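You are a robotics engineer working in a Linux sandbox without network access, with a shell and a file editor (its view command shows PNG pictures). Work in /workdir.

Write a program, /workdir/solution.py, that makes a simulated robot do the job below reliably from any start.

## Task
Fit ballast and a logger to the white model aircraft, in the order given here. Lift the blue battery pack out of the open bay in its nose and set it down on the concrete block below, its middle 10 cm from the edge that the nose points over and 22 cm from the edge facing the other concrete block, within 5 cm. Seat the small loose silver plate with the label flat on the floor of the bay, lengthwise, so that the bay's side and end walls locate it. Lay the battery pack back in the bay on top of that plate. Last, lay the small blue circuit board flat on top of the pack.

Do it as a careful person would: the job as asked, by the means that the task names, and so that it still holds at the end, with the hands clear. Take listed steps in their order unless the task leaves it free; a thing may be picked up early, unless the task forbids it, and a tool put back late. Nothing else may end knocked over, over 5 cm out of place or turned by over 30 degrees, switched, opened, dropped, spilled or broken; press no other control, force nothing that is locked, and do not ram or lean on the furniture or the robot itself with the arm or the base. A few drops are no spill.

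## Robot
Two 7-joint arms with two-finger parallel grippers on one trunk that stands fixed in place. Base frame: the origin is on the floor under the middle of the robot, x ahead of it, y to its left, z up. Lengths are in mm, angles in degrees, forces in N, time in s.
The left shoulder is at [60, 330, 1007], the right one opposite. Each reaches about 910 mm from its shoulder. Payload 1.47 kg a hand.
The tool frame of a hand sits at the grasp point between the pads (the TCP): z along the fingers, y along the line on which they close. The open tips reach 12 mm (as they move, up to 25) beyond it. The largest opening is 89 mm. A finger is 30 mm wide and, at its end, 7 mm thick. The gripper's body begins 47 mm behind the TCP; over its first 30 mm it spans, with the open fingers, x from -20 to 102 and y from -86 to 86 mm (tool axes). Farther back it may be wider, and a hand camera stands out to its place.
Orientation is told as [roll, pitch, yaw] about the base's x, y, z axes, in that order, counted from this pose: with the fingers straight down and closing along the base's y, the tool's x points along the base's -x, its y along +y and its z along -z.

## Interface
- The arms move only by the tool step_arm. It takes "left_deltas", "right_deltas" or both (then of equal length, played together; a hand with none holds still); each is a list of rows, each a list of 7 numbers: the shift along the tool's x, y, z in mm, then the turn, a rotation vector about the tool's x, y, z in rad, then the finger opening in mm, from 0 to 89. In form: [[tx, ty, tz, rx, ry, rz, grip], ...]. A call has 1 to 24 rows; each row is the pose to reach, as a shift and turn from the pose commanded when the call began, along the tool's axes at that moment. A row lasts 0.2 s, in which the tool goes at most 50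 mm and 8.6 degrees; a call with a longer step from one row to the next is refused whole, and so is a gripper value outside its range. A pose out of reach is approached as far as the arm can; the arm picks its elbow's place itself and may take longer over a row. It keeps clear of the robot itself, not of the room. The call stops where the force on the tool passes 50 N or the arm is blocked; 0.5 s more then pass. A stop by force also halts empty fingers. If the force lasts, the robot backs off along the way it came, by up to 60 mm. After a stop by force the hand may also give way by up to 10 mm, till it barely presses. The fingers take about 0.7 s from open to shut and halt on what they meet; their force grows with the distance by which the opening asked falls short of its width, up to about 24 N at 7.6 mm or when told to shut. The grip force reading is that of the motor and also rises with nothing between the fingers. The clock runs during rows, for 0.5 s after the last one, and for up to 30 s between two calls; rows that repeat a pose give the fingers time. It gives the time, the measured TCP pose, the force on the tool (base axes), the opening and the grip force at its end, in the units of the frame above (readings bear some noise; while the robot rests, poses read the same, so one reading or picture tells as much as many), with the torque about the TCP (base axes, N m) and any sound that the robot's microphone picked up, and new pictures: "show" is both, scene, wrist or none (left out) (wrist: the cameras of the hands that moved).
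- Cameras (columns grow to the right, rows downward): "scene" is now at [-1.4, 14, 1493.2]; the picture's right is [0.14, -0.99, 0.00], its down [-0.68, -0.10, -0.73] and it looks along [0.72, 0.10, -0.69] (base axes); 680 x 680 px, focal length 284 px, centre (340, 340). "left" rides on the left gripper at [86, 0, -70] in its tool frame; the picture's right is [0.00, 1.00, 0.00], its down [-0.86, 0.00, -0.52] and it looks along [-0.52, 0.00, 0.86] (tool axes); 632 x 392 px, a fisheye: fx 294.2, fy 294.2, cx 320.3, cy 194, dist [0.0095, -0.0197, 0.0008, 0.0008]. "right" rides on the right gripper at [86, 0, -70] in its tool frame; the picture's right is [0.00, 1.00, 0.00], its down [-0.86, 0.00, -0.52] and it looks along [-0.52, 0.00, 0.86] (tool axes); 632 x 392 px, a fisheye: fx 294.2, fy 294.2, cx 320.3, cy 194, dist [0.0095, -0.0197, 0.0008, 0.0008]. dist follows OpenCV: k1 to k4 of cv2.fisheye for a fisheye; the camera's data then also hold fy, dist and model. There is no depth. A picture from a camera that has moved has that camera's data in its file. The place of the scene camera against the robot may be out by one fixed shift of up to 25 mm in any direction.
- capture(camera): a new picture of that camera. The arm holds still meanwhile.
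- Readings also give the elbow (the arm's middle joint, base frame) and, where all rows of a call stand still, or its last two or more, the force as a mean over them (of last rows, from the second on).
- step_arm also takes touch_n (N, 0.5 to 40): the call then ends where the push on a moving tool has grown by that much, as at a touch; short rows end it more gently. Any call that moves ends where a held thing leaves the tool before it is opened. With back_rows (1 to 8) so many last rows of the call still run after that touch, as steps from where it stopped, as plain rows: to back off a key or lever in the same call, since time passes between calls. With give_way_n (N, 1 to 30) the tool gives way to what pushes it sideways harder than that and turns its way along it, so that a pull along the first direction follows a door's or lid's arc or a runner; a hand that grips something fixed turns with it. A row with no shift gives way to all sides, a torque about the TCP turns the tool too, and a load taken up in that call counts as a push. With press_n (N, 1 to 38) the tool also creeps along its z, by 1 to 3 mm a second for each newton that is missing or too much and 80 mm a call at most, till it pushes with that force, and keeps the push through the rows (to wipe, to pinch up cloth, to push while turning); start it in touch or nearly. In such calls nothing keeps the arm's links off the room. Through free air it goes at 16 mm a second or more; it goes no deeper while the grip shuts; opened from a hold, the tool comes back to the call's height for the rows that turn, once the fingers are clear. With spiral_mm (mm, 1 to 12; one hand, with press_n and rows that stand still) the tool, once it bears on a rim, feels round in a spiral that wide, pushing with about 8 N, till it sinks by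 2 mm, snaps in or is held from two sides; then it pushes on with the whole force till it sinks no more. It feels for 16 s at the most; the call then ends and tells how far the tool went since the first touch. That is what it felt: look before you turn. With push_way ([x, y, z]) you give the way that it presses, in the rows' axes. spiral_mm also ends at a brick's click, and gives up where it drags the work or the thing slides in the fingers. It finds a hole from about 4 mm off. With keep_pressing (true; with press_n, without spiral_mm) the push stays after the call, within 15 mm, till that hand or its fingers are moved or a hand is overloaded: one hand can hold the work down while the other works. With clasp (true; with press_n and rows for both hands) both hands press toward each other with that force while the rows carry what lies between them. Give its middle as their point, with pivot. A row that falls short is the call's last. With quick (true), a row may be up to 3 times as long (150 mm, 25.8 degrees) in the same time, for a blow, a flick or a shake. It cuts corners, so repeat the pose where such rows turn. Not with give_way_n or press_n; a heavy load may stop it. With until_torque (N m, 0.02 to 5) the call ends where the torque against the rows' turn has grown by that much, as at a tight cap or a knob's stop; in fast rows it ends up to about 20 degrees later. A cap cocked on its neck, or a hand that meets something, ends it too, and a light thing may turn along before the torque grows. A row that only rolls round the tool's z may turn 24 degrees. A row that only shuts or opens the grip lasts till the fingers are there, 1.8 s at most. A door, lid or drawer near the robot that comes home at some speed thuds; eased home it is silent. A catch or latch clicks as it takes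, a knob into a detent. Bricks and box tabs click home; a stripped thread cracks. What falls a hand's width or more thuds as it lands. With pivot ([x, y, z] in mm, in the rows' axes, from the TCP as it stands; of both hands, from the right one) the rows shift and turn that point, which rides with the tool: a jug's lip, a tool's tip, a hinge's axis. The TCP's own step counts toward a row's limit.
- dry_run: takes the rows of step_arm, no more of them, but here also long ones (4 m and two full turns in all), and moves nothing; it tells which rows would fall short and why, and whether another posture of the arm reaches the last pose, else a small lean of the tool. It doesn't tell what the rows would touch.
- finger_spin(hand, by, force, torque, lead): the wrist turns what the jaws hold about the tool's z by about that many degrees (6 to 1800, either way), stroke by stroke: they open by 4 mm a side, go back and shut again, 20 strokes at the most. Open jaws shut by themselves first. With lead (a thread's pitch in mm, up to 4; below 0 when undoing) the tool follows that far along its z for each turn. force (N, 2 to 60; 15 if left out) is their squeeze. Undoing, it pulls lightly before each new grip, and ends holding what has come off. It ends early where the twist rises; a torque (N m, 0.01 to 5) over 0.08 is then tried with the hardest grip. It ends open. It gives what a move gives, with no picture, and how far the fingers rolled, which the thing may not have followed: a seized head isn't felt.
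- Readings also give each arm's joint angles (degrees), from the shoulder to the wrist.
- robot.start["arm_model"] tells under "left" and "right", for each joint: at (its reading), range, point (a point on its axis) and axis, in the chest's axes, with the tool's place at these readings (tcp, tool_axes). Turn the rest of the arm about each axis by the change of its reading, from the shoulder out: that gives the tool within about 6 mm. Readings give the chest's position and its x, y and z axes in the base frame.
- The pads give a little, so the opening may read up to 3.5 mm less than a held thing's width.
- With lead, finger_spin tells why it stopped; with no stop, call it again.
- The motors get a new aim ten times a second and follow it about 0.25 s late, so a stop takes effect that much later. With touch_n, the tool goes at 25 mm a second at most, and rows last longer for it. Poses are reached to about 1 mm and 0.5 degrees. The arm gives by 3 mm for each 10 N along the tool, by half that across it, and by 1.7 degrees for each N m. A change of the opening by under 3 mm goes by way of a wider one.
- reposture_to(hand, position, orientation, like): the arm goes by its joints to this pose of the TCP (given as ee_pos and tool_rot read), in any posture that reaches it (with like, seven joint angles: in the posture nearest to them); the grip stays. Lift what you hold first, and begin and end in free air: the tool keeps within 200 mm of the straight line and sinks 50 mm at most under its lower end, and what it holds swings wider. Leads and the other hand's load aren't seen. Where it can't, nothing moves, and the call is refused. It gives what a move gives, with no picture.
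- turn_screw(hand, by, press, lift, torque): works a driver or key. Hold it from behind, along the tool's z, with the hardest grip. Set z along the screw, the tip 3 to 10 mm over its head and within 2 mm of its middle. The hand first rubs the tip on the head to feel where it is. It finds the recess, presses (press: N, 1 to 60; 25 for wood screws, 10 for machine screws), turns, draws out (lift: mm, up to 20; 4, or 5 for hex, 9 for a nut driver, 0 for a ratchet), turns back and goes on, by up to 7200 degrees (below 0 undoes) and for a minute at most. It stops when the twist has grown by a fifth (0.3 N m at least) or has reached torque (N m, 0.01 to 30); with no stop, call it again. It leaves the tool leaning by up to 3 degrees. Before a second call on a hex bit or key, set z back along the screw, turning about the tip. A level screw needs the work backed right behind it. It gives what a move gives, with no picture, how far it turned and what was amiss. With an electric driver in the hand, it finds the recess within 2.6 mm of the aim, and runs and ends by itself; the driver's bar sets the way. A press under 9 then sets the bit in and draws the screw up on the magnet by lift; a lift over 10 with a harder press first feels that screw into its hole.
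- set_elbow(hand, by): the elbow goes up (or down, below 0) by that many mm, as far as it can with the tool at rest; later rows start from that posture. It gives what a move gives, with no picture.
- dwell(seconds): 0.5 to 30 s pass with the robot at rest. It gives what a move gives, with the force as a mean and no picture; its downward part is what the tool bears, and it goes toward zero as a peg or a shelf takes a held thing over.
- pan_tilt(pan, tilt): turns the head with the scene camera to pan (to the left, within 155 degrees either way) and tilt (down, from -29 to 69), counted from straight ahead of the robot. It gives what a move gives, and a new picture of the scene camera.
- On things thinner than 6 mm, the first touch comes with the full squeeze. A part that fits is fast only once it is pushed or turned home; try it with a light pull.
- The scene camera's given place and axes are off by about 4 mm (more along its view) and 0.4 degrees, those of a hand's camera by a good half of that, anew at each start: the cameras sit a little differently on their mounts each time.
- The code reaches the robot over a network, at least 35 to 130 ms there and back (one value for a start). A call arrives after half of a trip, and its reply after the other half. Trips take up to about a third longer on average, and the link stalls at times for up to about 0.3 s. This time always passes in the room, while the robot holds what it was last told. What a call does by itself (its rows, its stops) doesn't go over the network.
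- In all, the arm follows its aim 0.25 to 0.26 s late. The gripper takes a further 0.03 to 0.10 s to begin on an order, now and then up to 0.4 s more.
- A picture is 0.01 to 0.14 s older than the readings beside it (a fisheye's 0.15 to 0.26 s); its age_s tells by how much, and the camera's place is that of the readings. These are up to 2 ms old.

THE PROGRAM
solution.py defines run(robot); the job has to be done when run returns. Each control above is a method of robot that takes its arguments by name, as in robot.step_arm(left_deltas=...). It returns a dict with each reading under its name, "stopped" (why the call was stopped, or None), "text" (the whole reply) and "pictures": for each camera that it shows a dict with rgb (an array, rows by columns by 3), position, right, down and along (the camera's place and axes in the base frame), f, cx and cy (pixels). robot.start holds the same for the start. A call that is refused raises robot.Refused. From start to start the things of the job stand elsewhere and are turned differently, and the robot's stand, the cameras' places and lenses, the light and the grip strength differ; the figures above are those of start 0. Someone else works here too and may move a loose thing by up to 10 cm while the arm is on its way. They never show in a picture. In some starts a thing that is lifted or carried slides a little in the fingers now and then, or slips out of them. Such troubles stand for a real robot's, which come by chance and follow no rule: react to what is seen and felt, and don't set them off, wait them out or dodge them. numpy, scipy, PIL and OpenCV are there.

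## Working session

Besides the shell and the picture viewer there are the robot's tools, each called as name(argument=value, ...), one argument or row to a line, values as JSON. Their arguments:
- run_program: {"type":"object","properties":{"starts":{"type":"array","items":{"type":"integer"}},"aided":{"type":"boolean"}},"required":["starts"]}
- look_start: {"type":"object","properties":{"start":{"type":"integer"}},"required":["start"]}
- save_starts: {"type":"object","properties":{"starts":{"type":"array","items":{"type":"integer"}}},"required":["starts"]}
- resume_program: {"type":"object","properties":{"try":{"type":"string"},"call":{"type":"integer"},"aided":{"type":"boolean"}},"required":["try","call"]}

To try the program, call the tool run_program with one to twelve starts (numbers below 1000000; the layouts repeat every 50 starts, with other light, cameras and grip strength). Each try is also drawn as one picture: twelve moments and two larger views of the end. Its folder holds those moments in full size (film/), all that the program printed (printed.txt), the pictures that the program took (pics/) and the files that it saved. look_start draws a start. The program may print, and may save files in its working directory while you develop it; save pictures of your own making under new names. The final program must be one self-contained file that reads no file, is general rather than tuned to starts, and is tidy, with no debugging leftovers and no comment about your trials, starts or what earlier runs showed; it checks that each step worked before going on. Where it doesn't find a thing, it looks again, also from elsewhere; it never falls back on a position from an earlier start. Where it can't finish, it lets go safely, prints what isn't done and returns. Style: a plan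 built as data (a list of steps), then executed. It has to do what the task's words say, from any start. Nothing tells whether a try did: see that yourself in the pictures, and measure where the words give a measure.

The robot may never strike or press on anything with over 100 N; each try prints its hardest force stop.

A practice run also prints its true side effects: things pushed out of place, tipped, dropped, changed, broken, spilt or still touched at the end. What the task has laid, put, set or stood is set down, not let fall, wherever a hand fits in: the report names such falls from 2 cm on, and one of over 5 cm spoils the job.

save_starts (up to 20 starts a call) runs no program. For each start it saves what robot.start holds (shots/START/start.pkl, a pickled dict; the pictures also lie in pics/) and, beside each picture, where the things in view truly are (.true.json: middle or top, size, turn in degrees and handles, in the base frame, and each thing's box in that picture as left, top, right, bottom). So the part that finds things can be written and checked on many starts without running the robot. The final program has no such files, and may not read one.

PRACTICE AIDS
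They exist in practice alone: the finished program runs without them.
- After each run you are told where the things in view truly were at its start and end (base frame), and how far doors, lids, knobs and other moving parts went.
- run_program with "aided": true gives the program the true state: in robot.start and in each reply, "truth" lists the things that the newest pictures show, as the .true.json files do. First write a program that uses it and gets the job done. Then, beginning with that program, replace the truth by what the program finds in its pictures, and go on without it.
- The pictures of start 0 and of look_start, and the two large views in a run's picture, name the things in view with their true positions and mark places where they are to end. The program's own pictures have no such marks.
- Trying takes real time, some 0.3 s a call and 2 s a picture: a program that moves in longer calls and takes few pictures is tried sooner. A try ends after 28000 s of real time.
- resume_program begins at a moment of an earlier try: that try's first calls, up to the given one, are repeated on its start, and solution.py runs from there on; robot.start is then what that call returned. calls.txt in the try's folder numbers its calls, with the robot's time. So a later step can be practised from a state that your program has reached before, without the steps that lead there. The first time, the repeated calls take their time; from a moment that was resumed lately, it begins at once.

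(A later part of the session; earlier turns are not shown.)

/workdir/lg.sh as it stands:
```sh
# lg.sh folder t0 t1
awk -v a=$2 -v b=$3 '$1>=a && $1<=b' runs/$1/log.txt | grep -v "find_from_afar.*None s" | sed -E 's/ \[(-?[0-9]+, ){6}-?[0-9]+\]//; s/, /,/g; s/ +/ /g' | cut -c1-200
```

```bash
cd /workdir && wc -l src/*.py && cat src/e_job.py
```

```text
   97 src/a_geometry.py
  125 src/b_models.py
  191 src/c_vision.py
  176 src/d_arm.py
  678 src/e_job.py
   66 src/z_debug.py
 1333 total

# ---------------------------------------------------------------- places and grips

BAY, BLOCK = "bay", "block"


@dataclass(frozen=True, eq=False)
class Place:
    ground: object          # what it lies on: the bay, the block or the pack
    middle: np.ndarray      # the pose there that a thing should have
    play: tuple             # how far off it may end along x, y and z, in tilt and in heading
    support: tuple = (np.inf, np.inf)   # length and width of the face that bears it
    around: float = 0       # how much higher the surroundings of that face are
    dip: float = 0          # how far the thing is tilted to the nose as it is let go
    via: object = None      # a place where a thing from the block is first taken in a better grip


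PARKING = Place(BLOCK, pose(-100, -220), (33, 33, 8, 10, 180))
HANDY_SPOT = Place(BLOCK, pose(-110, -110), (60, 60, 12, 10, 180))
# On the ground only the very tips get hold of the plate. Across the pack the pads reach round its ends.
ACROSS_PACK = Place(PACK, pose(z=PACK_SIZE[2], yaw=90), (12, 20, 6, 10, 8), PACK_SIZE[:2], -PACK_SIZE[2])
# The bay has room for the plate and one finger, so that end goes in first.
BAY_FLOOR = Place(BAY, pose(), (10, 3.5, 4, 5, 8), BAY_SIZE[:2], BAY_SIZE[2], dip=10, via=ACROSS_PACK)
ON_PLATE = Place(BAY, pose(z=PLATE_SIZE[2]), (4.5, 3.5, 2.4, 7.5, 8), BAY_SIZE[:2], BAY_SIZE[2] - PLATE_SIZE[2])
ON_PACK = Place(PACK, pose(1.5, 0, PACK_SIZE[2]), (8, 5, 6, 5, 8), PACK_SIZE[:2], -PACK_SIZE[2])


@dataclass(frozen=True)
class Grip:
    turn: float             # of the hand against the thing: 0 or 180 across it, 90 or 270 along it
    lean: float
    shift: float            # along the pads, off the thing's middle
    width: float
    gap: float              # between each open finger and the thing
    tips: float = 0         # height of the tips' lowest corner over the thing's underside
    over: float = 2         # how much higher the tips may come down on something else

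    @property
    def opening(self):
        return self.width + 2 * self.gap

    @property
    def across(self):
        return self.turn % 180 == 0

    @property
    def frees_an_end(self):
        return self.across and self.shift < 0 and self.lean <= 10

    @property
    def tool(self):
        """The tool's pose in the thing's frame."""
        low_corner = 15 * np.sin(np.radians(self.lean))
        return (pose(yaw=self.turn) @ pose(self.shift, 0, self.tips + low_corner, pitch=self.lean)
                @ FINGERS_DOWN @ pose(z=-tip_length(self.width)))

    def room(self, points):
        """How near points in the thing's frame come to the space that the fingers sweep."""
        local = apply(inv(pose(yaw=self.turn) @ pose(self.shift)), points[points[:, 2] > self.tips + self.over])
        x, y, z = local.T
        sweep = self.gap + np.where(z > self.tips + self.over + 5, FINGER_THICKNESS, TIP_THICKNESS)
        beside = np.abs(np.abs(y) - (self.width + sweep) / 2) - sweep / 2
        return norm(np.maximum([np.abs(x) - FINGER_WIDTH / 2, beside], 0), axis=0).min(initial=99)


def levelled(frame):
    return pose(*frame[:3, 3], yaw=heading(frame))


def box_of(shape, frame, margin):
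    length, width, height = shape.size
    x, y = length / 2 + margin, width / 2 + margin
    return apply(frame, corners((-x, x), (-y, y), (0, height)))


def footprint(shape, height=0):
    return corners(*(np.linspace(-0.5, 0.5, 15) * size for size in shape.size[:2]), [height])


def finger_tips(opening):
    pad, back = opening / 2, opening / 2 + TIP_THICKNESS
    return corners((-15, 15), (-back, -pad - 3, -pad, pad, pad + 3, back), [tip_length(opening)])


# ---------------------------------------------------------------- the job

ATTEMPTS = 10
CRUISE = 65                 # least height of the TCP over block or bay on level moves
LEEWAY = 12                 # what a plan keeps from obstacles (mm) and from the joints' limits (degrees)
LEAST_LEEWAY = 4            # what must be left of that when the move is made
GRID = (250, 2)             # half size in cells and cell size of the map of the block's top
WORK_AREA = ((-130, -160, 0), 230)      # middle and radius of the part of it where things are looked for
UPRIGHT_HEIGHT = 30         # what a thing there reaches only if it stands on its edge
CLUTTER_HEIGHT = 12         # taken for whatever else lies there
BERTH = 50                  # what the middle of a load should keep from that, and from the block's edges
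FUMBLES = ((0, 0), (0, 1.5), (0, -1.5), (-2.5, 0), (2.5, 0), (-1, 3), (-1, -3))     # offsets tried at a place

RIGHT_REST = pose(280, -420, 1280) @ FINGERS_DOWN
LOOKOUTS = [pose(x, y, 1200, pitch=30, yaw=150) @ FINGERS_DOWN
            for x, y in ((520, 80), (480, -60), (540, 220), (400, 80))]
VIEWPOINTS = {              # x, y, height and lean
    BAY: ((25, 0, 75, 15), (45, 25, 95, 15)),
    BLOCK: ((45, 180, 190, 25), (15, 230, 110, 10), (55, 90, 80, 25), (-15, 200, 90, 35), (85, 180, 300, 35)),
}
HANDOVER = (*SHAFT, 140, 35, 130)
ELBOW_INWARD = (100, 60, -128, 97, 72, 96, -42)


def cell_points(marks):
    """The marked cells of a map, as points on its plane."""
    rows, columns = (np.array(np.nonzero(marks)) - GRID[0]) * GRID[1]
    return np.c_[columns, rows, 0 * rows]


class Job:
    def __init__(self, robot):
        self.arm, self.helper = Arm(robot, "left"), Arm(robot, "right")
        self.seen = {}          # bay, block or thing: where it was last seen or put
        self.shape = {thing: shapes[0] for thing, shapes in SHAPES.items()}
        self.failed_grips = []
        self.held = self.grip = self.in_hand = self.bound_for = self.let_go_at = None
        self.clutter = np.zeros((2 * GRID[0] + 1,) * 2, bool)

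    @property
    def bay(self):
        return self.seen[BAY]

    @property
    def block(self):
        return self.seen[BLOCK]

    def level_of(self, frame):
        return BAY if frame[2, 3] > self.bay[2, 3] - 40 else BLOCK

    def height_of(self, frame):
        return frame[2, 3] - self.seen[self.level_of(frame)][2, 3]

    def correct_level(self, level, error):
        """A touch tells heights better than the camera: shift all that is known on that level."""
        self.seen.update({name: raised(frame, error) for name, frame in self.seen.items()
                          if self.level_of(frame) == level})

    # ---- getting about

    def swing(self, tool):
        """How far the hand is turned from its usual heading, with the camera toward the tail."""
        return wrap(heading(tool @ FINGERS_DOWN) - heading(self.bay))

    def cruising(self, tool):
        return raised(tool, max(0, CRUISE - self.height_of(tool)))

    def post(self, level, x, y, height, lean=25, swing=0):
        """A pose of the tool at x, y of the bay's frame and at a height over a level, leaning to the nose."""
        z = (self.seen[level] - self.bay)[2, 3] + height
        return self.bay @ pose(x, y, z, pitch=lean) @ pose(yaw=swing) @ FINGERS_DOWN

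    def route(self, start, target):
        """Stops that lead to the target: level moves at cruising height, and the shaft between."""
        ends = [self.cruising(start), self.cruising(target)]
        if self.level_of(start) != self.level_of(target):
            ends[1:1] = [self.post(self.level_of(end), *SHAFT, self.height_of(end), swing=self.swing(end) / 2)
                         for end in ends]
        elif self.level_of(start) == BLOCK:
            low, high = sorted(ends, key=self.height_of)
            ends[1:1] = [raised(high, (low - high)[2, 3])]
        return ends + [target]

    def leeway(self, joints):
        centres, radii = self.arm.spheres(joints)
        gaps = [(box_distance(apply(inv(self.bay @ frame), centres), half) - radii).min()
                for frame, half in OBSTACLES.values()]
        return min(self.arm.joint_room(joints), *gaps)

    def can_visit(self, *targets, leeway=LEEWAY):
        """Whether the arm gets to these poses in turn and keeps off the obstacles all the way."""
        if any(abs(self.swing(target) - 15) > 140 for target in targets):
            return False
        stops = [stop for leg in zip((self.arm.aim, *targets), targets) for stop in self.route(*leg)]
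        least = min(leeway, self.leeway(self.arm.joints) - 4)
        return all(joints is not None and self.leeway(joints) > least for joints in self.arm.postures(stops))

    def rise(self):
        if self.height_of(self.arm.aim) < CRUISE - 5:
            self.arm.move(self.cruising(self.arm.aim), step=12)

    def travel(self, target, opening=None):
        self.rise()
        if not self.can_visit(target, leeway=LEAST_LEEWAY):
            raise Setback("there is no clear way for the arm")
        # Each stop is given twice, so that the arm cuts no corner.
        self.arm.move(*np.repeat(self.route(self.arm.aim, target)[1:-1], 2, axis=0), opening=opening)

    def carry(self, target):
        """Travel with a load. On the block it goes round what is not part of the job, and not over it."""
        shaft = self.post(BLOCK, *SHAFT, CRUISE)
        start, end = (self.cruising(tool) if self.level_of(tool) == BLOCK else shaft
                      for tool in (self.arm.aim, target))
        halfway = advance(start, *np.divide(difference(start, end), 2))
        clutter = self.clutter_points()

        def risk(stop):
            path = np.array(waypoints([start, stop, end], 10, 360))[:, :3, 3]
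            gaps = norm(path[:, None, :2] - clutter[:, :2], axis=2).min(axis=1, initial=BERTH)
            gaps = np.minimum(gaps, -apply(inv(self.block), path)[:, :2].max(axis=1))
            return (BERTH - gaps).sum() + norm(stop - halfway) / 2

        for stop in sorted((pose(x, y) @ halfway for x, y in product(range(-60, 61, 20), repeat=2)), key=risk):
            if norm(stop - halfway) < 25:
                break
            if self.can_visit(stop, target, leeway=2 * LEAST_LEEWAY):
                self.travel(stop)
                break
        self.travel(target)

    # ---- looking

    def views(self, level):
        """Views of the bay or of the block's top, from one place after another."""
        self.rise()
        for post in (self.post(level, *numbers) for numbers in VIEWPOINTS[level]):
            if self.can_visit(post):
                self.travel(post, WIDE_OPEN)
                self.arm.lower_elbow(ELBOW_INWARD)
                yield self.arm.look()

    def note_clutter(self, view):
        """Mark on the map what has a colour and is none of the things of the job."""
        boxes = [box_of(self.shape[thing], frame, 3) for thing, frame in self.seen.items()
                 if thing in (PACK, BOARD) and self.level_of(frame) == BLOCK]
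        maps = view.flat(self.block, *GRID)
        unknown = View(view.picture, view.camera, boxes).flat(self.block, *GRID)["sight"] == 1
        self.clutter = np.where(maps["sight"] == 1, (np.abs(maps["blue"]) > 0.18) & unknown, self.clutter)

    def others(self, thing):
        return [other for other in SHAPES if other != thing and other in self.seen]

    def top_of(self, thing):
        shape = self.shape[thing]
        return apply(self.seen[thing], footprint(shape, shape.size[2]))

    def clutter_points(self):
        return apply(self.block @ pose(z=CLUTTER_HEIGHT), cell_points(self.clutter))

    def clutter_near(self, frame, thing):
        """Points on the tops of all other things within a hand's reach of the frame."""
        points = np.vstack([self.clutter_points(), *map(self.top_of, self.others(thing))])
        return points[norm(points - frame[:3, 3], axis=1) < 140]

    def resting(self, thing, frame):
        """The frame set on the ground or on what lies under its middle, whichever suits its height."""
        points = self.clutter_near(frame, thing)
        beneath = norm(points[:, :2] - frame[:2, 3], axis=1) < 5
        heights = np.r_[self.seen[self.level_of(frame)][2, 3], points[beneath, 2]]
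        lowest = apply(frame, footprint(self.shape[thing]))[:, 2].min()
        return raised(frame, min(heights - lowest, key=abs))

    def is_on(self, thing, level):
        return thing in self.seen and self.level_of(self.seen[thing]) == level

    def guesses(self, thing, level):
        """Where to look for a thing: where it was last, all over the level, and leaning on the pack."""
        if self.is_on(thing, level):
            yield self.seen[thing], 15, ANYHOW if thing is PACK or level == BLOCK else LYING
        if level == BAY:
            yield self.bay @ pose(z=BAY_SIZE[2]), 70, ANYHOW
        else:
            yield self.block @ pose(*WORK_AREA[0]), WORK_AREA[1], ANYHOW
        if thing is not PACK and self.is_on(PACK, level):
            for slope, side in product((25, 38), range(4)):
                rim = pose(yaw=90 * side) @ pose(PACK_SIZE[side % 2] / 2, 0, PACK_SIZE[2], pitch=slope)
                yield self.seen[PACK] @ rim @ pose(15), 35, ANYHOW, CLEAR_MATCH

    def spot(self, view, thing, level):
        """Look for the thing in a view of a level. Returns whether it is seen."""
        # The empty bay looks much like the plate's blank side.
        shapes = SHAPES[thing][:1] if (thing, level) == (PLATE, BAY) else SHAPES[thing]
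        for guess in self.guesses(thing, level):
            if sighting := recognise(view, shapes, *guess):
                self.shape[thing], frame = sighting
                frame = levelled(frame) if tilt(frame) < 5 else frame
                self.seen[thing] = frame if (thing, level) == (PACK, BAY) else self.resting(thing, frame)
                if level == BLOCK:
                    self.note_clutter(view)
                return True
        return False

    def locate(self, thing):
        """Look for the thing, first on the level where it was last and then on the other."""
        last = self.level_of(self.seen[thing])
        for level in sorted({BAY, BLOCK} & set(self.seen), key=lambda each: each != last):
            views = []
            for view in self.views(level):
                views.append(view)
                for other in self.others(thing):
                    if level == BLOCK and self.is_on(other, BLOCK):
                        self.spot(view, other, BLOCK)
                if self.spot(view, thing, level):
                    return self.seen[thing]
            if level == BLOCK and thing is not PLATE and self.tip_over(thing, views):
                raise Setback(f"the {thing} stood on its edge")
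        raise GiveUp(f"the {thing} is nowhere in sight")

    def lies_at(self, thing, place):
        """Look whether the thing lies at the place, flat and right side up."""
        frame = self.locate(thing)
        local = inv(levelled(self.seen[place.ground]) @ place.middle) @ frame
        errors = np.abs([*local[:3, 3], tilt(local), wrap(heading(local), 180)])
        return (errors < place.play).all() and not self.shape[thing].rolls
< truncated lines 317-384 >
...rn (grip.lean + 2 * off_middle(grip) + (7 - grip.gap) ** 2 + grip.width / 3 + 15 * grip.over
                    + abs(self.swing(frame @ grip.tool) - 15) / 20 + 25 * failures
                    + 60 * bool(shape.rolls and not grip.frees_an_end))

        return sorted(grips, key=cost)

    def choose_grip(self, thing, place):
        """A grip, and the place to which it brings the thing: the one asked for, or one on the way."""
        frame, shape, grips = levelled(self.seen[thing]), self.shape[thing], self.grips(thing)
        regrip = self.level_of(frame) == BLOCK and any(grip.across or grip.tips > shape.tips for grip in grips[:1])
        stops = [HANDY_SPOT] if shape.rolls else [regrip and place.via, place, HANDY_SPOT]
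        for stop, grip in product(filter(None, stops), grips):
            tool = frame @ grip.tool
            if self.can_visit(tool) and self.release_pose(thing, grip, inv(grip.tool), stop, tool) is not None:
                return grip, stop
        raise Setback(f"there is no way to grip the {thing}")

    def hover(self, thing, place):
        """Come over the thing and look at it again, until it lies as the hand expects it."""
        for _ in range(3):
            expected, shape = levelled(self.seen[thing]), self.shape[thing]
            grip, self.bound_for = self.choose_grip(thing, place)
            self.travel(self.cruising(expected @ grip.tool), grip.opening)
            if not self.spot(self.arm.look(), thing, self.level_of(expected)):
                break
            found = levelled(self.seen[thing])
            shift, turn = difference(expected, found)
            points = apply(inv(found), self.clutter_near(found, thing))
            if self.shape[thing] is shape and norm(shift) < 8 and norm(turn) < 0.15 and grip.room(points) > 0:
                return found, grip
        raise Setback(f"the {thing} is no longer where it was")

    def pick_up(self, thing, place):
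        frame, grip = self.hover(thing, place)
        arm, shape = self.arm, self.shape[thing]
        self.failed_grips.append(grip)
        # The tips come out further as the fingers close.
        stretch = (tip_length(grip.width) - tip_length(grip.opening)) * np.cos(np.radians(grip.lean))
        tool = raised(frame @ grip.tool, -stretch)
        error = arm.feel(tool, max(shape.size[2] - grip.tips, 0) + 7, 6 if grip.tips > shape.tips else 0) or 0
        if error > grip.over + 5:
            raise Setback(f"a finger came down on something beside the {thing}")
        arm.move(raised(tool, error + stretch - 0.7))
        arm.grasp(grip.width)
        if self.level_of(frame) == BLOCK and grip.over < 10 and abs(grip.tips - self.ground_under(frame)) < 0.1:
            self.correct_level(BLOCK, error)
        self.held, self.grip, self.let_go_at, self.failed_grips = thing, grip, None, []
        self.in_hand = inv(grip.tool)
        self.in_hand[[0, 2], 3] = (inv(arm.tool) @ self.seen[thing])[[0, 2], 3]

    # ---- turning over what has fallen on the wrong side

    def standing_blue(self, thing, views):
        """Points of the block's top over which most views show something blue that is no other known thing."""
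        maps = [view.flat(self.block @ pose(z=UPRIGHT_HEIGHT), *GRID) for view in views]
        votes = sum(cv2.dilate(np.uint8(each["blue"] * each["sight"] > 0.13), np.ones((3, 3))) for each in maps)
        points = cell_points(votes >= max(len(views) - 2, 2))
        points = points[(points[:, :2].max(axis=1) < 0) & (norm(points - WORK_AREA[0], axis=1) < WORK_AREA[1])]
        points = apply(self.block, points)
        for other in self.others(thing):
            points = points[norm(points - self.seen[other][:3, 3], axis=1) > 50]
        return points

    def tip_over(self, thing, views):
        """Ease over a blue thing that has landed on its edge, away from the rim. Returns whether one stood."""
        points = self.standing_blue(thing, views) if views else []
        if len(points) < 15:
            return False
        middle = points.mean(axis=0)
        thin_way = np.r_[np.linalg.svd((points - middle)[:, :2])[2][1], 0]
        push = thin_way * np.sign(thin_way @ (apply(self.block, WORK_AREA[0]) - middle))
        for lean in (0, 15, 30):
            fingers = pose(yaw=heading(self.bay)) @ Grip(0, lean, 0, 0, 0, UPRIGHT_HEIGHT).tool
            start, end = (pose(*middle + distance * push) @ fingers for distance in (-50, 10))
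            if self.can_visit(start, end):
                self.travel(start, opening=0)
                self.arm.move(start, step=8)
                self.arm.move(end, step=4, touch_n=6)
                return True
        return False

    def roll_upright(self, middle, end_on):
        """Roll the load in the other hand until its top shows. Returns its pose, or None if it never does."""
        upright = SHAPES[self.held][0]
        expected = middle @ pose(z=-upright.size[2] / 2)
        for roll in self.shape[self.held].rolls:
            self.helper.move(end_on @ pose(yaw=roll - 90), end_on @ pose(yaw=roll))
            # A finger may hide half of the top.
            found = find(self.arm.look(), upright, expected, 15, ANYHOW, EITHER_WAY, least=1)
            if found is not None:
                return found
        return None

    def turn_over(self):
        """The other hand takes the load by its free end, rolls it right side up and gives it back."""
        arm, helper, thing = self.arm, self.helper, self.held
        (length, width, height), upright = self.shape[thing].size, SHAPES[thing][0]
        self.travel(self.post(BAY, *HANDOVER))
        self.check_hold()
        middle = arm.tool @ self.in_hand @ pose(z=height / 2, yaw=self.grip.turn)
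        free_from = max((inv(middle) @ arm.tool)[0, 3], -7) + FINGER_WIDTH / 2 + 3
        if free_from > length / 2 - 8:
            raise Setback(f"the {thing} has no free end for the other hand")
        end_on = middle @ pose(free_from + tip_length(width), pitch=90) @ FINGERS_DOWN
        posture = helper.joints
        try:
            helper.move(end_on @ pose(z=-70), opening=width + 24, wait=1)
            helper.move(end_on, step=10, wait=1)
            helper.grasp(width, slack=10)
            arm.release(16)
            arm.move(arm.aim @ pose(z=-55), step=12)
            found = self.roll_upright(middle, end_on)
            frame = middle @ pose(z=-upright.size[2] / 2) if found is None else found
            self.shape[thing], self.grip = upright, Grip(0, 0, -7, upright.size[1], 12, upright.tips)
            self.in_hand = inv(self.grip.tool)
            arm.move(frame @ self.grip.tool, step=8, wait=1)
            arm.grasp(self.grip.width, slack=10)
        finally:
            helper.release(8)
            helper.move(helper.aim @ pose(z=-90), step=15)
            helper.reposture(RIGHT_REST, posture)
        if found is None:
            raise Setback(f"the {thing} does not show its top")

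    # ---- setting down

    def check_hold(self):
        """See how the thing now sits in the fingers: it may have slid or swung between the pads."""
        view = self.arm.look()
        view.channels["sight"][:] = 1
        freedom = (8, 1, 5, 0.5, 4, 1) if self.grip.across else (1, 8, 5, 4, 0.5, 1)
        expected = self.arm.tool @ self.in_hand
        found = find(view, self.shape[self.held], expected, 25, freedom, EITHER_WAY, depths=(0, 4, 8))
        if found is not None:
            self.in_hand = inv(self.arm.tool) @ found

    def aim_at(self, place):
        tool = self.release_pose(self.held, self.grip, self.in_hand, place)
        if tool is None:
            raise Setback(f"there is no way to set the {self.held} down")
        return tool

    def check_support(self, place):
        """A thing that is to bear the load may have been moved; see it from where the load hides nothing."""
        x, y, _ = apply(inv(self.bay), self.seen[place.ground][:3, 3])
        beside = self.post(BLOCK, x + 50, y, CRUISE, lean=0, swing=self.swing(self.aim_at(place)) / 3)
        if self.can_visit(beside, leeway=2 * LEAST_LEEWAY):
            self.carry(beside)
            if not self.spot(self.arm.look(), place.ground, BLOCK) or self.shape[place.ground].rolls:
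                raise Setback(f"the {place.ground} is not there to bear the {self.held}")

    def set_down(self):
        """Set the load down where it is bound for. If that fails, it will be put on the block."""
        arm, thing = self.arm, self.held
        place, self.bound_for = self.bound_for, HANDY_SPOT
        if place is ACROSS_PACK:
            self.check_support(place)
        self.carry(self.cruising(self.aim_at(place)))
        self.check_hold()
        tool, ground, play = self.aim_at(place), self.seen[place.ground], place.play[2]
        # A finger that is expected to rest on a wall may slide past it, until the thing itself rests.
        underside = apply(inv(levelled(ground) @ place.middle) @ tool @ self.in_hand, footprint(self.shape[thing]))
        deepest = underside[:, 2].min() + play
        for offset in FUMBLES:
            error = arm.feel(pose(*ground[:2, :2] @ offset) @ tool, max(place.around, 4) + 5, deepest + 4)
            if error is None or error < play:
                break
        if error is None or not -deepest < error < play:
            raise Setback(f"the {thing} did not come to rest at the right height")
        if place is PARKING:
            self.correct_level(BLOCK, error)
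        self.seen[thing] = levelled(arm.tool @ self.in_hand)
        self.seen[thing][2, 3] = (self.seen[place.ground] @ place.middle)[2, 3]
        self.let_go_at = place
        arm.release(2)

    def press_home(self, thing):
        """Feel with the shut fingers whether the thing lies flat in the bay; if so, slide it to the middle."""
        off_middle = (inv(self.bay) @ self.seen[thing])[0, 3]
        fingers = Grip(0, 12, 0, 0, 0, self.shape[thing].size[2]).tool
        tool = self.bay @ pose(off_middle) @ fingers
        self.travel(self.cruising(tool), opening=0)
        error = self.arm.feel(tool, 14, 7)
        if error is None or error > 3:
            return False
        self.arm.move(raised(tool, error - 1), raised(self.bay @ fingers, error - 1), step=2)
        return True

    # ---- the steps of the plan

    def make_ready(self):
        self.helper.move(RIGHT_REST)
        self.arm.reposture(LOOKOUTS[0], ELBOW_INWARD)
        if np.abs(self.arm.joints - ELBOW_INWARD).max() > 25:
            raise Setback("the elbow did not swing inward")

    def find_aircraft(self):
        """The pack shows where the bay is; the nose is the end that points toward the robot."""
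        for lookout in LOOKOUTS:
            self.arm.move(lookout)
            pack = find_from_afar(self.arm.look(), PACK)
            if pack is not None:
                break
        else:
            raise GiveUp("the battery pack is nowhere in sight")
        self.seen[PACK] = self.seen[BAY] = levelled(pack) @ pose(yaw=0 if pack[:2, 0] @ pack[:2, 3] < 0 else 180)
        self.seen[BAY] = levelled(self.locate(PACK))
        self.arm.calibrate()
        self.seen[BAY] = levelled(self.locate(PACK))

    def find_block(self):
        """The size of the board in the picture tells how far below the block's top lies."""
        for x, y in ((45, 180), (85, 230), (15, 220)):
            self.travel(self.post(BAY, x, y, CRUISE))
            view = self.arm.look()
            board = find_from_afar(view, BOARD)
            if board is None:
                continue
            block = find_block(view, self.bay @ pose(45, 180, board[2, 3] - self.bay[2, 3]))
            if block is not None:
                self.seen[BLOCK], self.seen[BOARD] = block, board
                return
        raise GiveUp("the block with the circuit board is nowhere in sight")

    def survey_block(self):
        """See from near by how high the block is and what lies on it."""
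        for index, view in enumerate(self.views(BLOCK)):
            if index == 0 and (board := find_from_afar(view, BOARD)) is not None:
                self.correct_level(BLOCK, self.height_of(board))
                self.seen[BOARD] = board
            self.note_clutter(view)
            if self.spot(view, PLATE, BLOCK):
                return
        raise Setback("the plate is not seen on the block")

    def transfer(self, thing, place):
        """Bring the thing to the place; end only when it was set down there and is seen to lie there."""
        for _ in range(4):
            if not self.arm.loaded:
                if self.lies_at(thing, place) and self.let_go_at is place:
                    return
                self.pick_up(thing, place)
                if self.shape[thing].rolls and self.grip.frees_an_end:
                    self.turn_over()
                    self.bound_for = place.via or place
            self.set_down()
        raise Setback(f"the {thing} does not lie as it should")

    def seat(self, thing, place):
        self.transfer(thing, place)
        if not self.press_home(thing):
            self.pick_up(thing, place)
            raise Setback(f"the {thing} did not feel seated")
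        if not self.lies_at(thing, place):
            raise Setback(f"the {thing} did not stay in its place")

    def withdraw(self):
        self.travel(self.post(BAY, 105, 180, 150), WIDE_OPEN)

    def let_go(self):
        """After a failure: put what is held on the block and get the hand clear."""
        if self.arm.loaded:
            self.bound_for = HANDY_SPOT
            self.set_down()
        if BAY in self.seen:
            self.withdraw()


PLAN = [
    ("bring the arms into their working postures", Job.make_ready),
    ("find the aircraft's bay", Job.find_aircraft),
    ("find the concrete block", Job.find_block),
    ("see what lies on the block", Job.survey_block),
    ("set the battery pack down on the block", Job.transfer, PACK, PARKING),
    ("seat the plate on the floor of the bay", Job.seat, PLATE, BAY_FLOOR),
    ("lay the battery pack on the plate", Job.transfer, PACK, ON_PLATE),
    ("lay the circuit board on the pack", Job.transfer, BOARD, ON_PACK),
    ("get the hand clear", Job.withdraw),
]


def attempt(robot, action, *arguments):
    """Carry out a step, again after each setback. Returns whether it worked."""
    for _ in range(ATTEMPTS):
        try:
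            action(*arguments)
            return True
        except (Setback, robot.Refused) as setback:
            print("Setback:", setback)
        except GiveUp as reason:
            print("Cannot go on:", reason)
            break
    return False


def run(robot):
    job = Job(robot)
    for index, (title, action, *arguments) in enumerate(PLAN):
        if not attempt(robot, action, job, *arguments):
            attempt(robot, job.let_go)
            print("Not done:", "; ".join(step[0] for step in PLAN[index:]))
            return
        print("Done:", title)
```

```bash
cd /workdir && sh lg.sh 032_start258 55 167 | grep -v " \. " | cut -c1-220 | head -80
```

```text
 57.2 find locate15 v 8 battery pack None s 0.28 m None [0.28,0.33,0.31]
 57.2 find locate70 v 8 battery pack None s 0.47 m None [0.47,0.36,0.38]
 63.5 find locate15 v 9 plate [524.0,-5.5,547.4,1.0,-3.2,161.4] s 0.97 m 0.9
 63.5 find locate15 v 9 circuit board [576.9,-69.9,551.2,1.8,0.5,45.3] s 0.85 m 1.0
 63.5 find locate230 v 9 battery pack#2 [653.5,-39.1,564.2,-8.1,1.6,153.6] s 0.89 m 0.93 [0.96,1.08,1.82]
 63.5 ## Setback: there is no way to grip the battery pack
 73.5 find locate15 v 10 plate [523.9,-5.4,547.5,0.8,-2.4,161.5] s 0.97 m 0.89
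 73.5 find locate15 v 10 circuit board [576.9,-70.1,551.4,2.5,-0.6,45.6] s 0.86 m 1.0
 73.5 find locate15 v 10 battery pack#2 [653.0,-39.0,565.0,-8.3,2.0,153.6] s 0.91 m 0.94 [0.32,1.14,1.85]
 73.5 ## Setback: there is no way to grip the battery pack
 79.9 find locate15 v 11 plate [523.8,-5.6,547.2,0.5,-3.4,161.6] s 0.95 m 0.89
 79.9 find locate15 v 11 circuit board [576.7,-70.1,551.7,2.4,0.0,45.5] s 0.85 m 1.0
 79.9 find locate15 v 11 battery pack#2 [652.5,-39.1,565.5,-8.7,3.6,153.0] s 0.91 m 0.93 [0.32,1.17,1.84]
 79.9 ## Setback: there is no way to grip the battery pack
 86.3 find locate15 v 12 plate [524.1,-5.6,547.0,0.3,-2.2,161.4] s 0.97 m 0.87
 86.3 find locate15 v 12 circuit board [577.1,-70.1,551.5,1.7,0.3,45.4] s 0.86 m 1.0
 86.3 find locate15 v 12 battery pack#2 [652.4,-39.1,566.5,-9.0,5.8,152.5] s 0.91 m 0.93 [0.32,1.39,1.84]
 86.3 ## Setback: there is no way to grip the battery pack
 92.7 find locate15 v 13 plate [523.9,-5.5,547.4,0.6,-2.6,161.5] s 0.95 m 0.89
 92.7 find locate15 v 13 circuit board [576.7,-70.3,551.8,2.7,-1.6,45.8] s 0.86 m 1.0
 92.7 find locate15 v 13 battery pack#2 [651.9,-39.1,566.8,-8.6,5.2,152.8] s 0.9 m 0.93 [0.31,1.19,1.83]
 92.7 ## Setback: there is no way to grip the battery pack
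 99.0 find locate15 v 14 plate [523.9,-5.6,547.3,2.1,-4.4,161.5] s 0.96 m 0.89
 99.0 find locate15 v 14 circuit board [576.7,-70.2,551.8,2.3,-0.8,45.6] s 0.85 m 1.0
 99.0 find locate15 v 14 battery pack#2 [652.2,-39.1,566.3,-8.6,4.9,152.8] s 0.9 m 0.93 [0.31,1.19,1.83]
 99.0 ## Setback: there is no way to grip the battery pack
 105.5 find locate15 v 15 plate [523.9,-5.6,547.5,1.6,-3.4,161.4] s 0.97 m 0.9
 105.5 find locate15 v 15 circuit board [576.8,-70.1,551.3,1.5,-0.3,45.5] s 0.85 m 1.0
 105.5 find locate15 v 15 battery pack#2 [652.2,-39.1,566.1,-8.6,5.3,152.6] s 0.91 m 0.93 [0.31,1.18,1.84]
 105.5 ## Setback: there is no way to grip the battery pack
 112.0 find locate15 v 16 plate [524.2,-5.3,547.5,0.1,-0.8,161.3] s 0.97 m 0.89
 112.0 find locate15 v 16 circuit board [577.2,-69.9,551.5,2.3,0.8,45.4] s 0.85 m 1.0
 112.0 find locate15 v 16 battery pack#2 [652.6,-38.9,566.1,-8.7,4.9,152.8] s 0.91 m 0.94 [0.31,1.4,1.85]
 112.0 Grip(turn=0,lean=20,shift=0,width=22,gap=7,tips=10.0,over=2) ['HANDY_SPOT']
 116.8 find hover15 v 17 battery pack None s 0.29 m None [0.29,1.15,1.49]
 116.8 find hover230 v 17 battery pack#2 [651.5,-40.1,572.4,-1.4,2.0,153.8] s 0.9 m 0.74 [0.52,1.25,1.64]
 126.7 feel pick_up [644.5,-36.2,584.4,180.0,-20.0,-26.2] err None xy [0.4,-0.6]
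 133.1 find check_hold v 18 battery pack#2 [513.3,-47.6,591.6,-0.2,6.5,160.2] s 0.82 m 0.61 [1.43,1.39,1.28]
 135.6 feel set_down [505.5,-46.6,583.0,179.9,-13.7,-18.9] err 9.4 xy [-0.1,-0.2]
 141.0 find locate15 v 19 plate [524.0,-5.8,548.0,0.6,-1.6,161.4] s 0.96 m 0.85
 141.0 find locate15 v 19 circuit board [576.9,-70.2,551.6,1.5,-0.5,45.5] s 0.82 m 1.0
 141.0 find locate15 v 19 battery pack#2 [516.4,-49.9,577.3,0.6,12.5,161.5] s 0.92 m 1.0 [0.27,1.39,1.92]
 141.0 ## Setback: there is no way to grip the battery pack
 152.5 find locate15 v 20 plate [524.0,-5.8,547.9,1.0,-2.6,161.3] s 0.97 m 0.86
 152.5 find locate15 v 20 circuit board [576.9,-70.2,551.6,2.1,0.2,45.3] s 0.82 m 1.0
 152.5 find locate15 v 20 battery pack#2 [515.9,-49.7,579.2,1.5,-0.8,161.0] s 0.93 m 0.97 [0.29,1.41,1.9]
 152.5 ## Setback: there is no way to grip the battery pack
 166.4 ## Not done: set the battery pack down on the block; seat the plate on the floor of the bay; lay the battery pack on the plate; lay the circuit board on the pack; get the hand clear
```

```bash
cd /workdir && sed -n 310,392p src/e_job.py
```

```text
    # ---- where to let go

    def free_spots(self, thing, grip, place):
        """Poses on the block, near the middle of the place, with room for the thing and the hand."""
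        middle, size = self.block @ place.middle, self.shape[thing].size
        points = self.clutter_near(middle, thing)
        offsets = np.linspace(-0.75, 0.75, 7) * place.play[0]
        ranked = []
        for x, y, swing in product(offsets, offsets, range(-90, 106, 15)):
            turn = swing - grip.turn
            goal = pose(*apply(middle, (x, y, 0)), yaw=heading(self.bay) + turn)
            local = apply(inv(goal), points)
            room = min(box_distance(local[:, :2], np.divide(size[:2], 2)).min(initial=99),
                       grip.room(local), Grip(0, 0, 0, size[1], 7).room(local))
            if room > 4:
                ranked.append((np.hypot(x, y) + 2 * max(0, 18 - room) + abs(wrap(turn, 180)) / 6, goal))
        return [goal for _, goal in sorted(ranked, key=lambda entry: entry[0])]

    def release_pose(self, thing, grip, in_hand, place, *via):
        """A reachable pose of the tool in which the thing or a finger just rests on the place, or None."""
        ground = self.seen[place.ground]
        if place.ground == BLOCK:
            tools = [goal @ inv(in_hand) for goal in self.free_spots(thing, grip, place)]
        else:
            make_room = -TIP_THICKNESS / 2 if place.dip and not grip.across else 0
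            goal = levelled(ground) @ place.middle @ pose(make_room, pitch=place.dip)
            tools = sorted((goal @ pose(yaw=yaw) @ inv(in_hand) for yaw in (0, 180)),
                           key=lambda tool: abs(self.swing(tool) - 15))
        lowest = np.vstack([apply(in_hand, footprint(self.shape[thing])), finger_tips(grip.width)])
        for tool in tools:
            local = apply(inv(levelled(ground)) @ tool, lowest)
            beside = (2 * np.abs(local[:, :2]) > place.support).any(axis=1)
            tool = raised(tool, (place.middle[2, 3] + place.around * beside - local[:, 2]).max())
            if self.can_visit(*via, tool, leeway=LEEWAY if via or place.ground == BLOCK else LEAST_LEEWAY):
                return tool
        return None

    # ---- picking up

    def ground_under(self, frame):
        """How far above a thing's underside the finger tips meet the block or the walls of the bay."""
        return BAY_SIZE[2] * (self.level_of(frame) == BAY) - self.height_of(frame)

    def grips(self, thing):
        """The grips that have room for the fingers, the plainest first."""
        frame, shape = levelled(self.seen[thing]), self.shape[thing]
        points = apply(inv(frame), self.clutter_near(frame, thing))
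        deep = max(shape.tips, self.ground_under(frame))
        gaps = (3,) if self.level_of(frame) == BAY else (7, 5, 3, 2)

        def off_middle(grip):
            # Leaning fingers reach a thin thing on the ground with their low corner only.
            return abs(grip.shift + (grip.tips > shape.tips + 3) * min(0.7 * grip.lean, 12))

        grips = []
        for turn, shift in product((0, 180, 90, 270), (0, -7, 7, -14, 14, -22, 22)):
            width, length = shape.size[1::-1] if turn % 180 == 0 else shape.size[:2]
            options = [Grip(turn, 0, shift, width, gap, tips, over)
                       for tips, over in ((deep, 2), (max(deep, 0), 10)) for gap in gaps]
            roomy = [grip for grip in options if grip.room(points) > 2]
            leaning = [replace(grip, lean=lean) for grip in roomy[:1] for lean in (0, 5, 10, 15, 20, 30, 40)]
            grips += [grip for grip in leaning if off_middle(grip) < length / 2]

        def cost(grip):
            failures = sum(1 + (failed.shift == grip.shift)
                           for failed in self.failed_grips[1:] if failed.across == grip.across)
            return (grip.lean + 2 * off_middle(grip) + (7 - grip.gap) ** 2 + grip.width / 3 + 15 * grip.over
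                    + abs(self.swing(frame @ grip.tool) - 15) / 20 + 25 * failures
                    + 60 * bool(shape.rolls and not grip.frees_an_end))

        return sorted(grips, key=cost)

    def choose_grip(self, thing, place):
        """A grip, and the place to which it brings the thing: the one asked for, or one on the way."""
        frame, shape, grips = levelled(self.seen[thing]), self.shape[thing], self.grips(thing)
        regrip = self.level_of(frame) == BLOCK and any(grip.across or grip.tips > shape.tips for grip in grips[:1])
        stops = [HANDY_SPOT] if shape.rolls else [regrip and place.via, place, HANDY_SPOT]
        for stop, grip in product(filter(None, stops), grips):
            tool = frame @ grip.tool
            if self.can_visit(tool) and self.release_pose(thing, grip, inv(grip.tool), stop, tool) is not None:
                return grip, stop
        raise Setback(f"there is no way to grip the {thing}")
```

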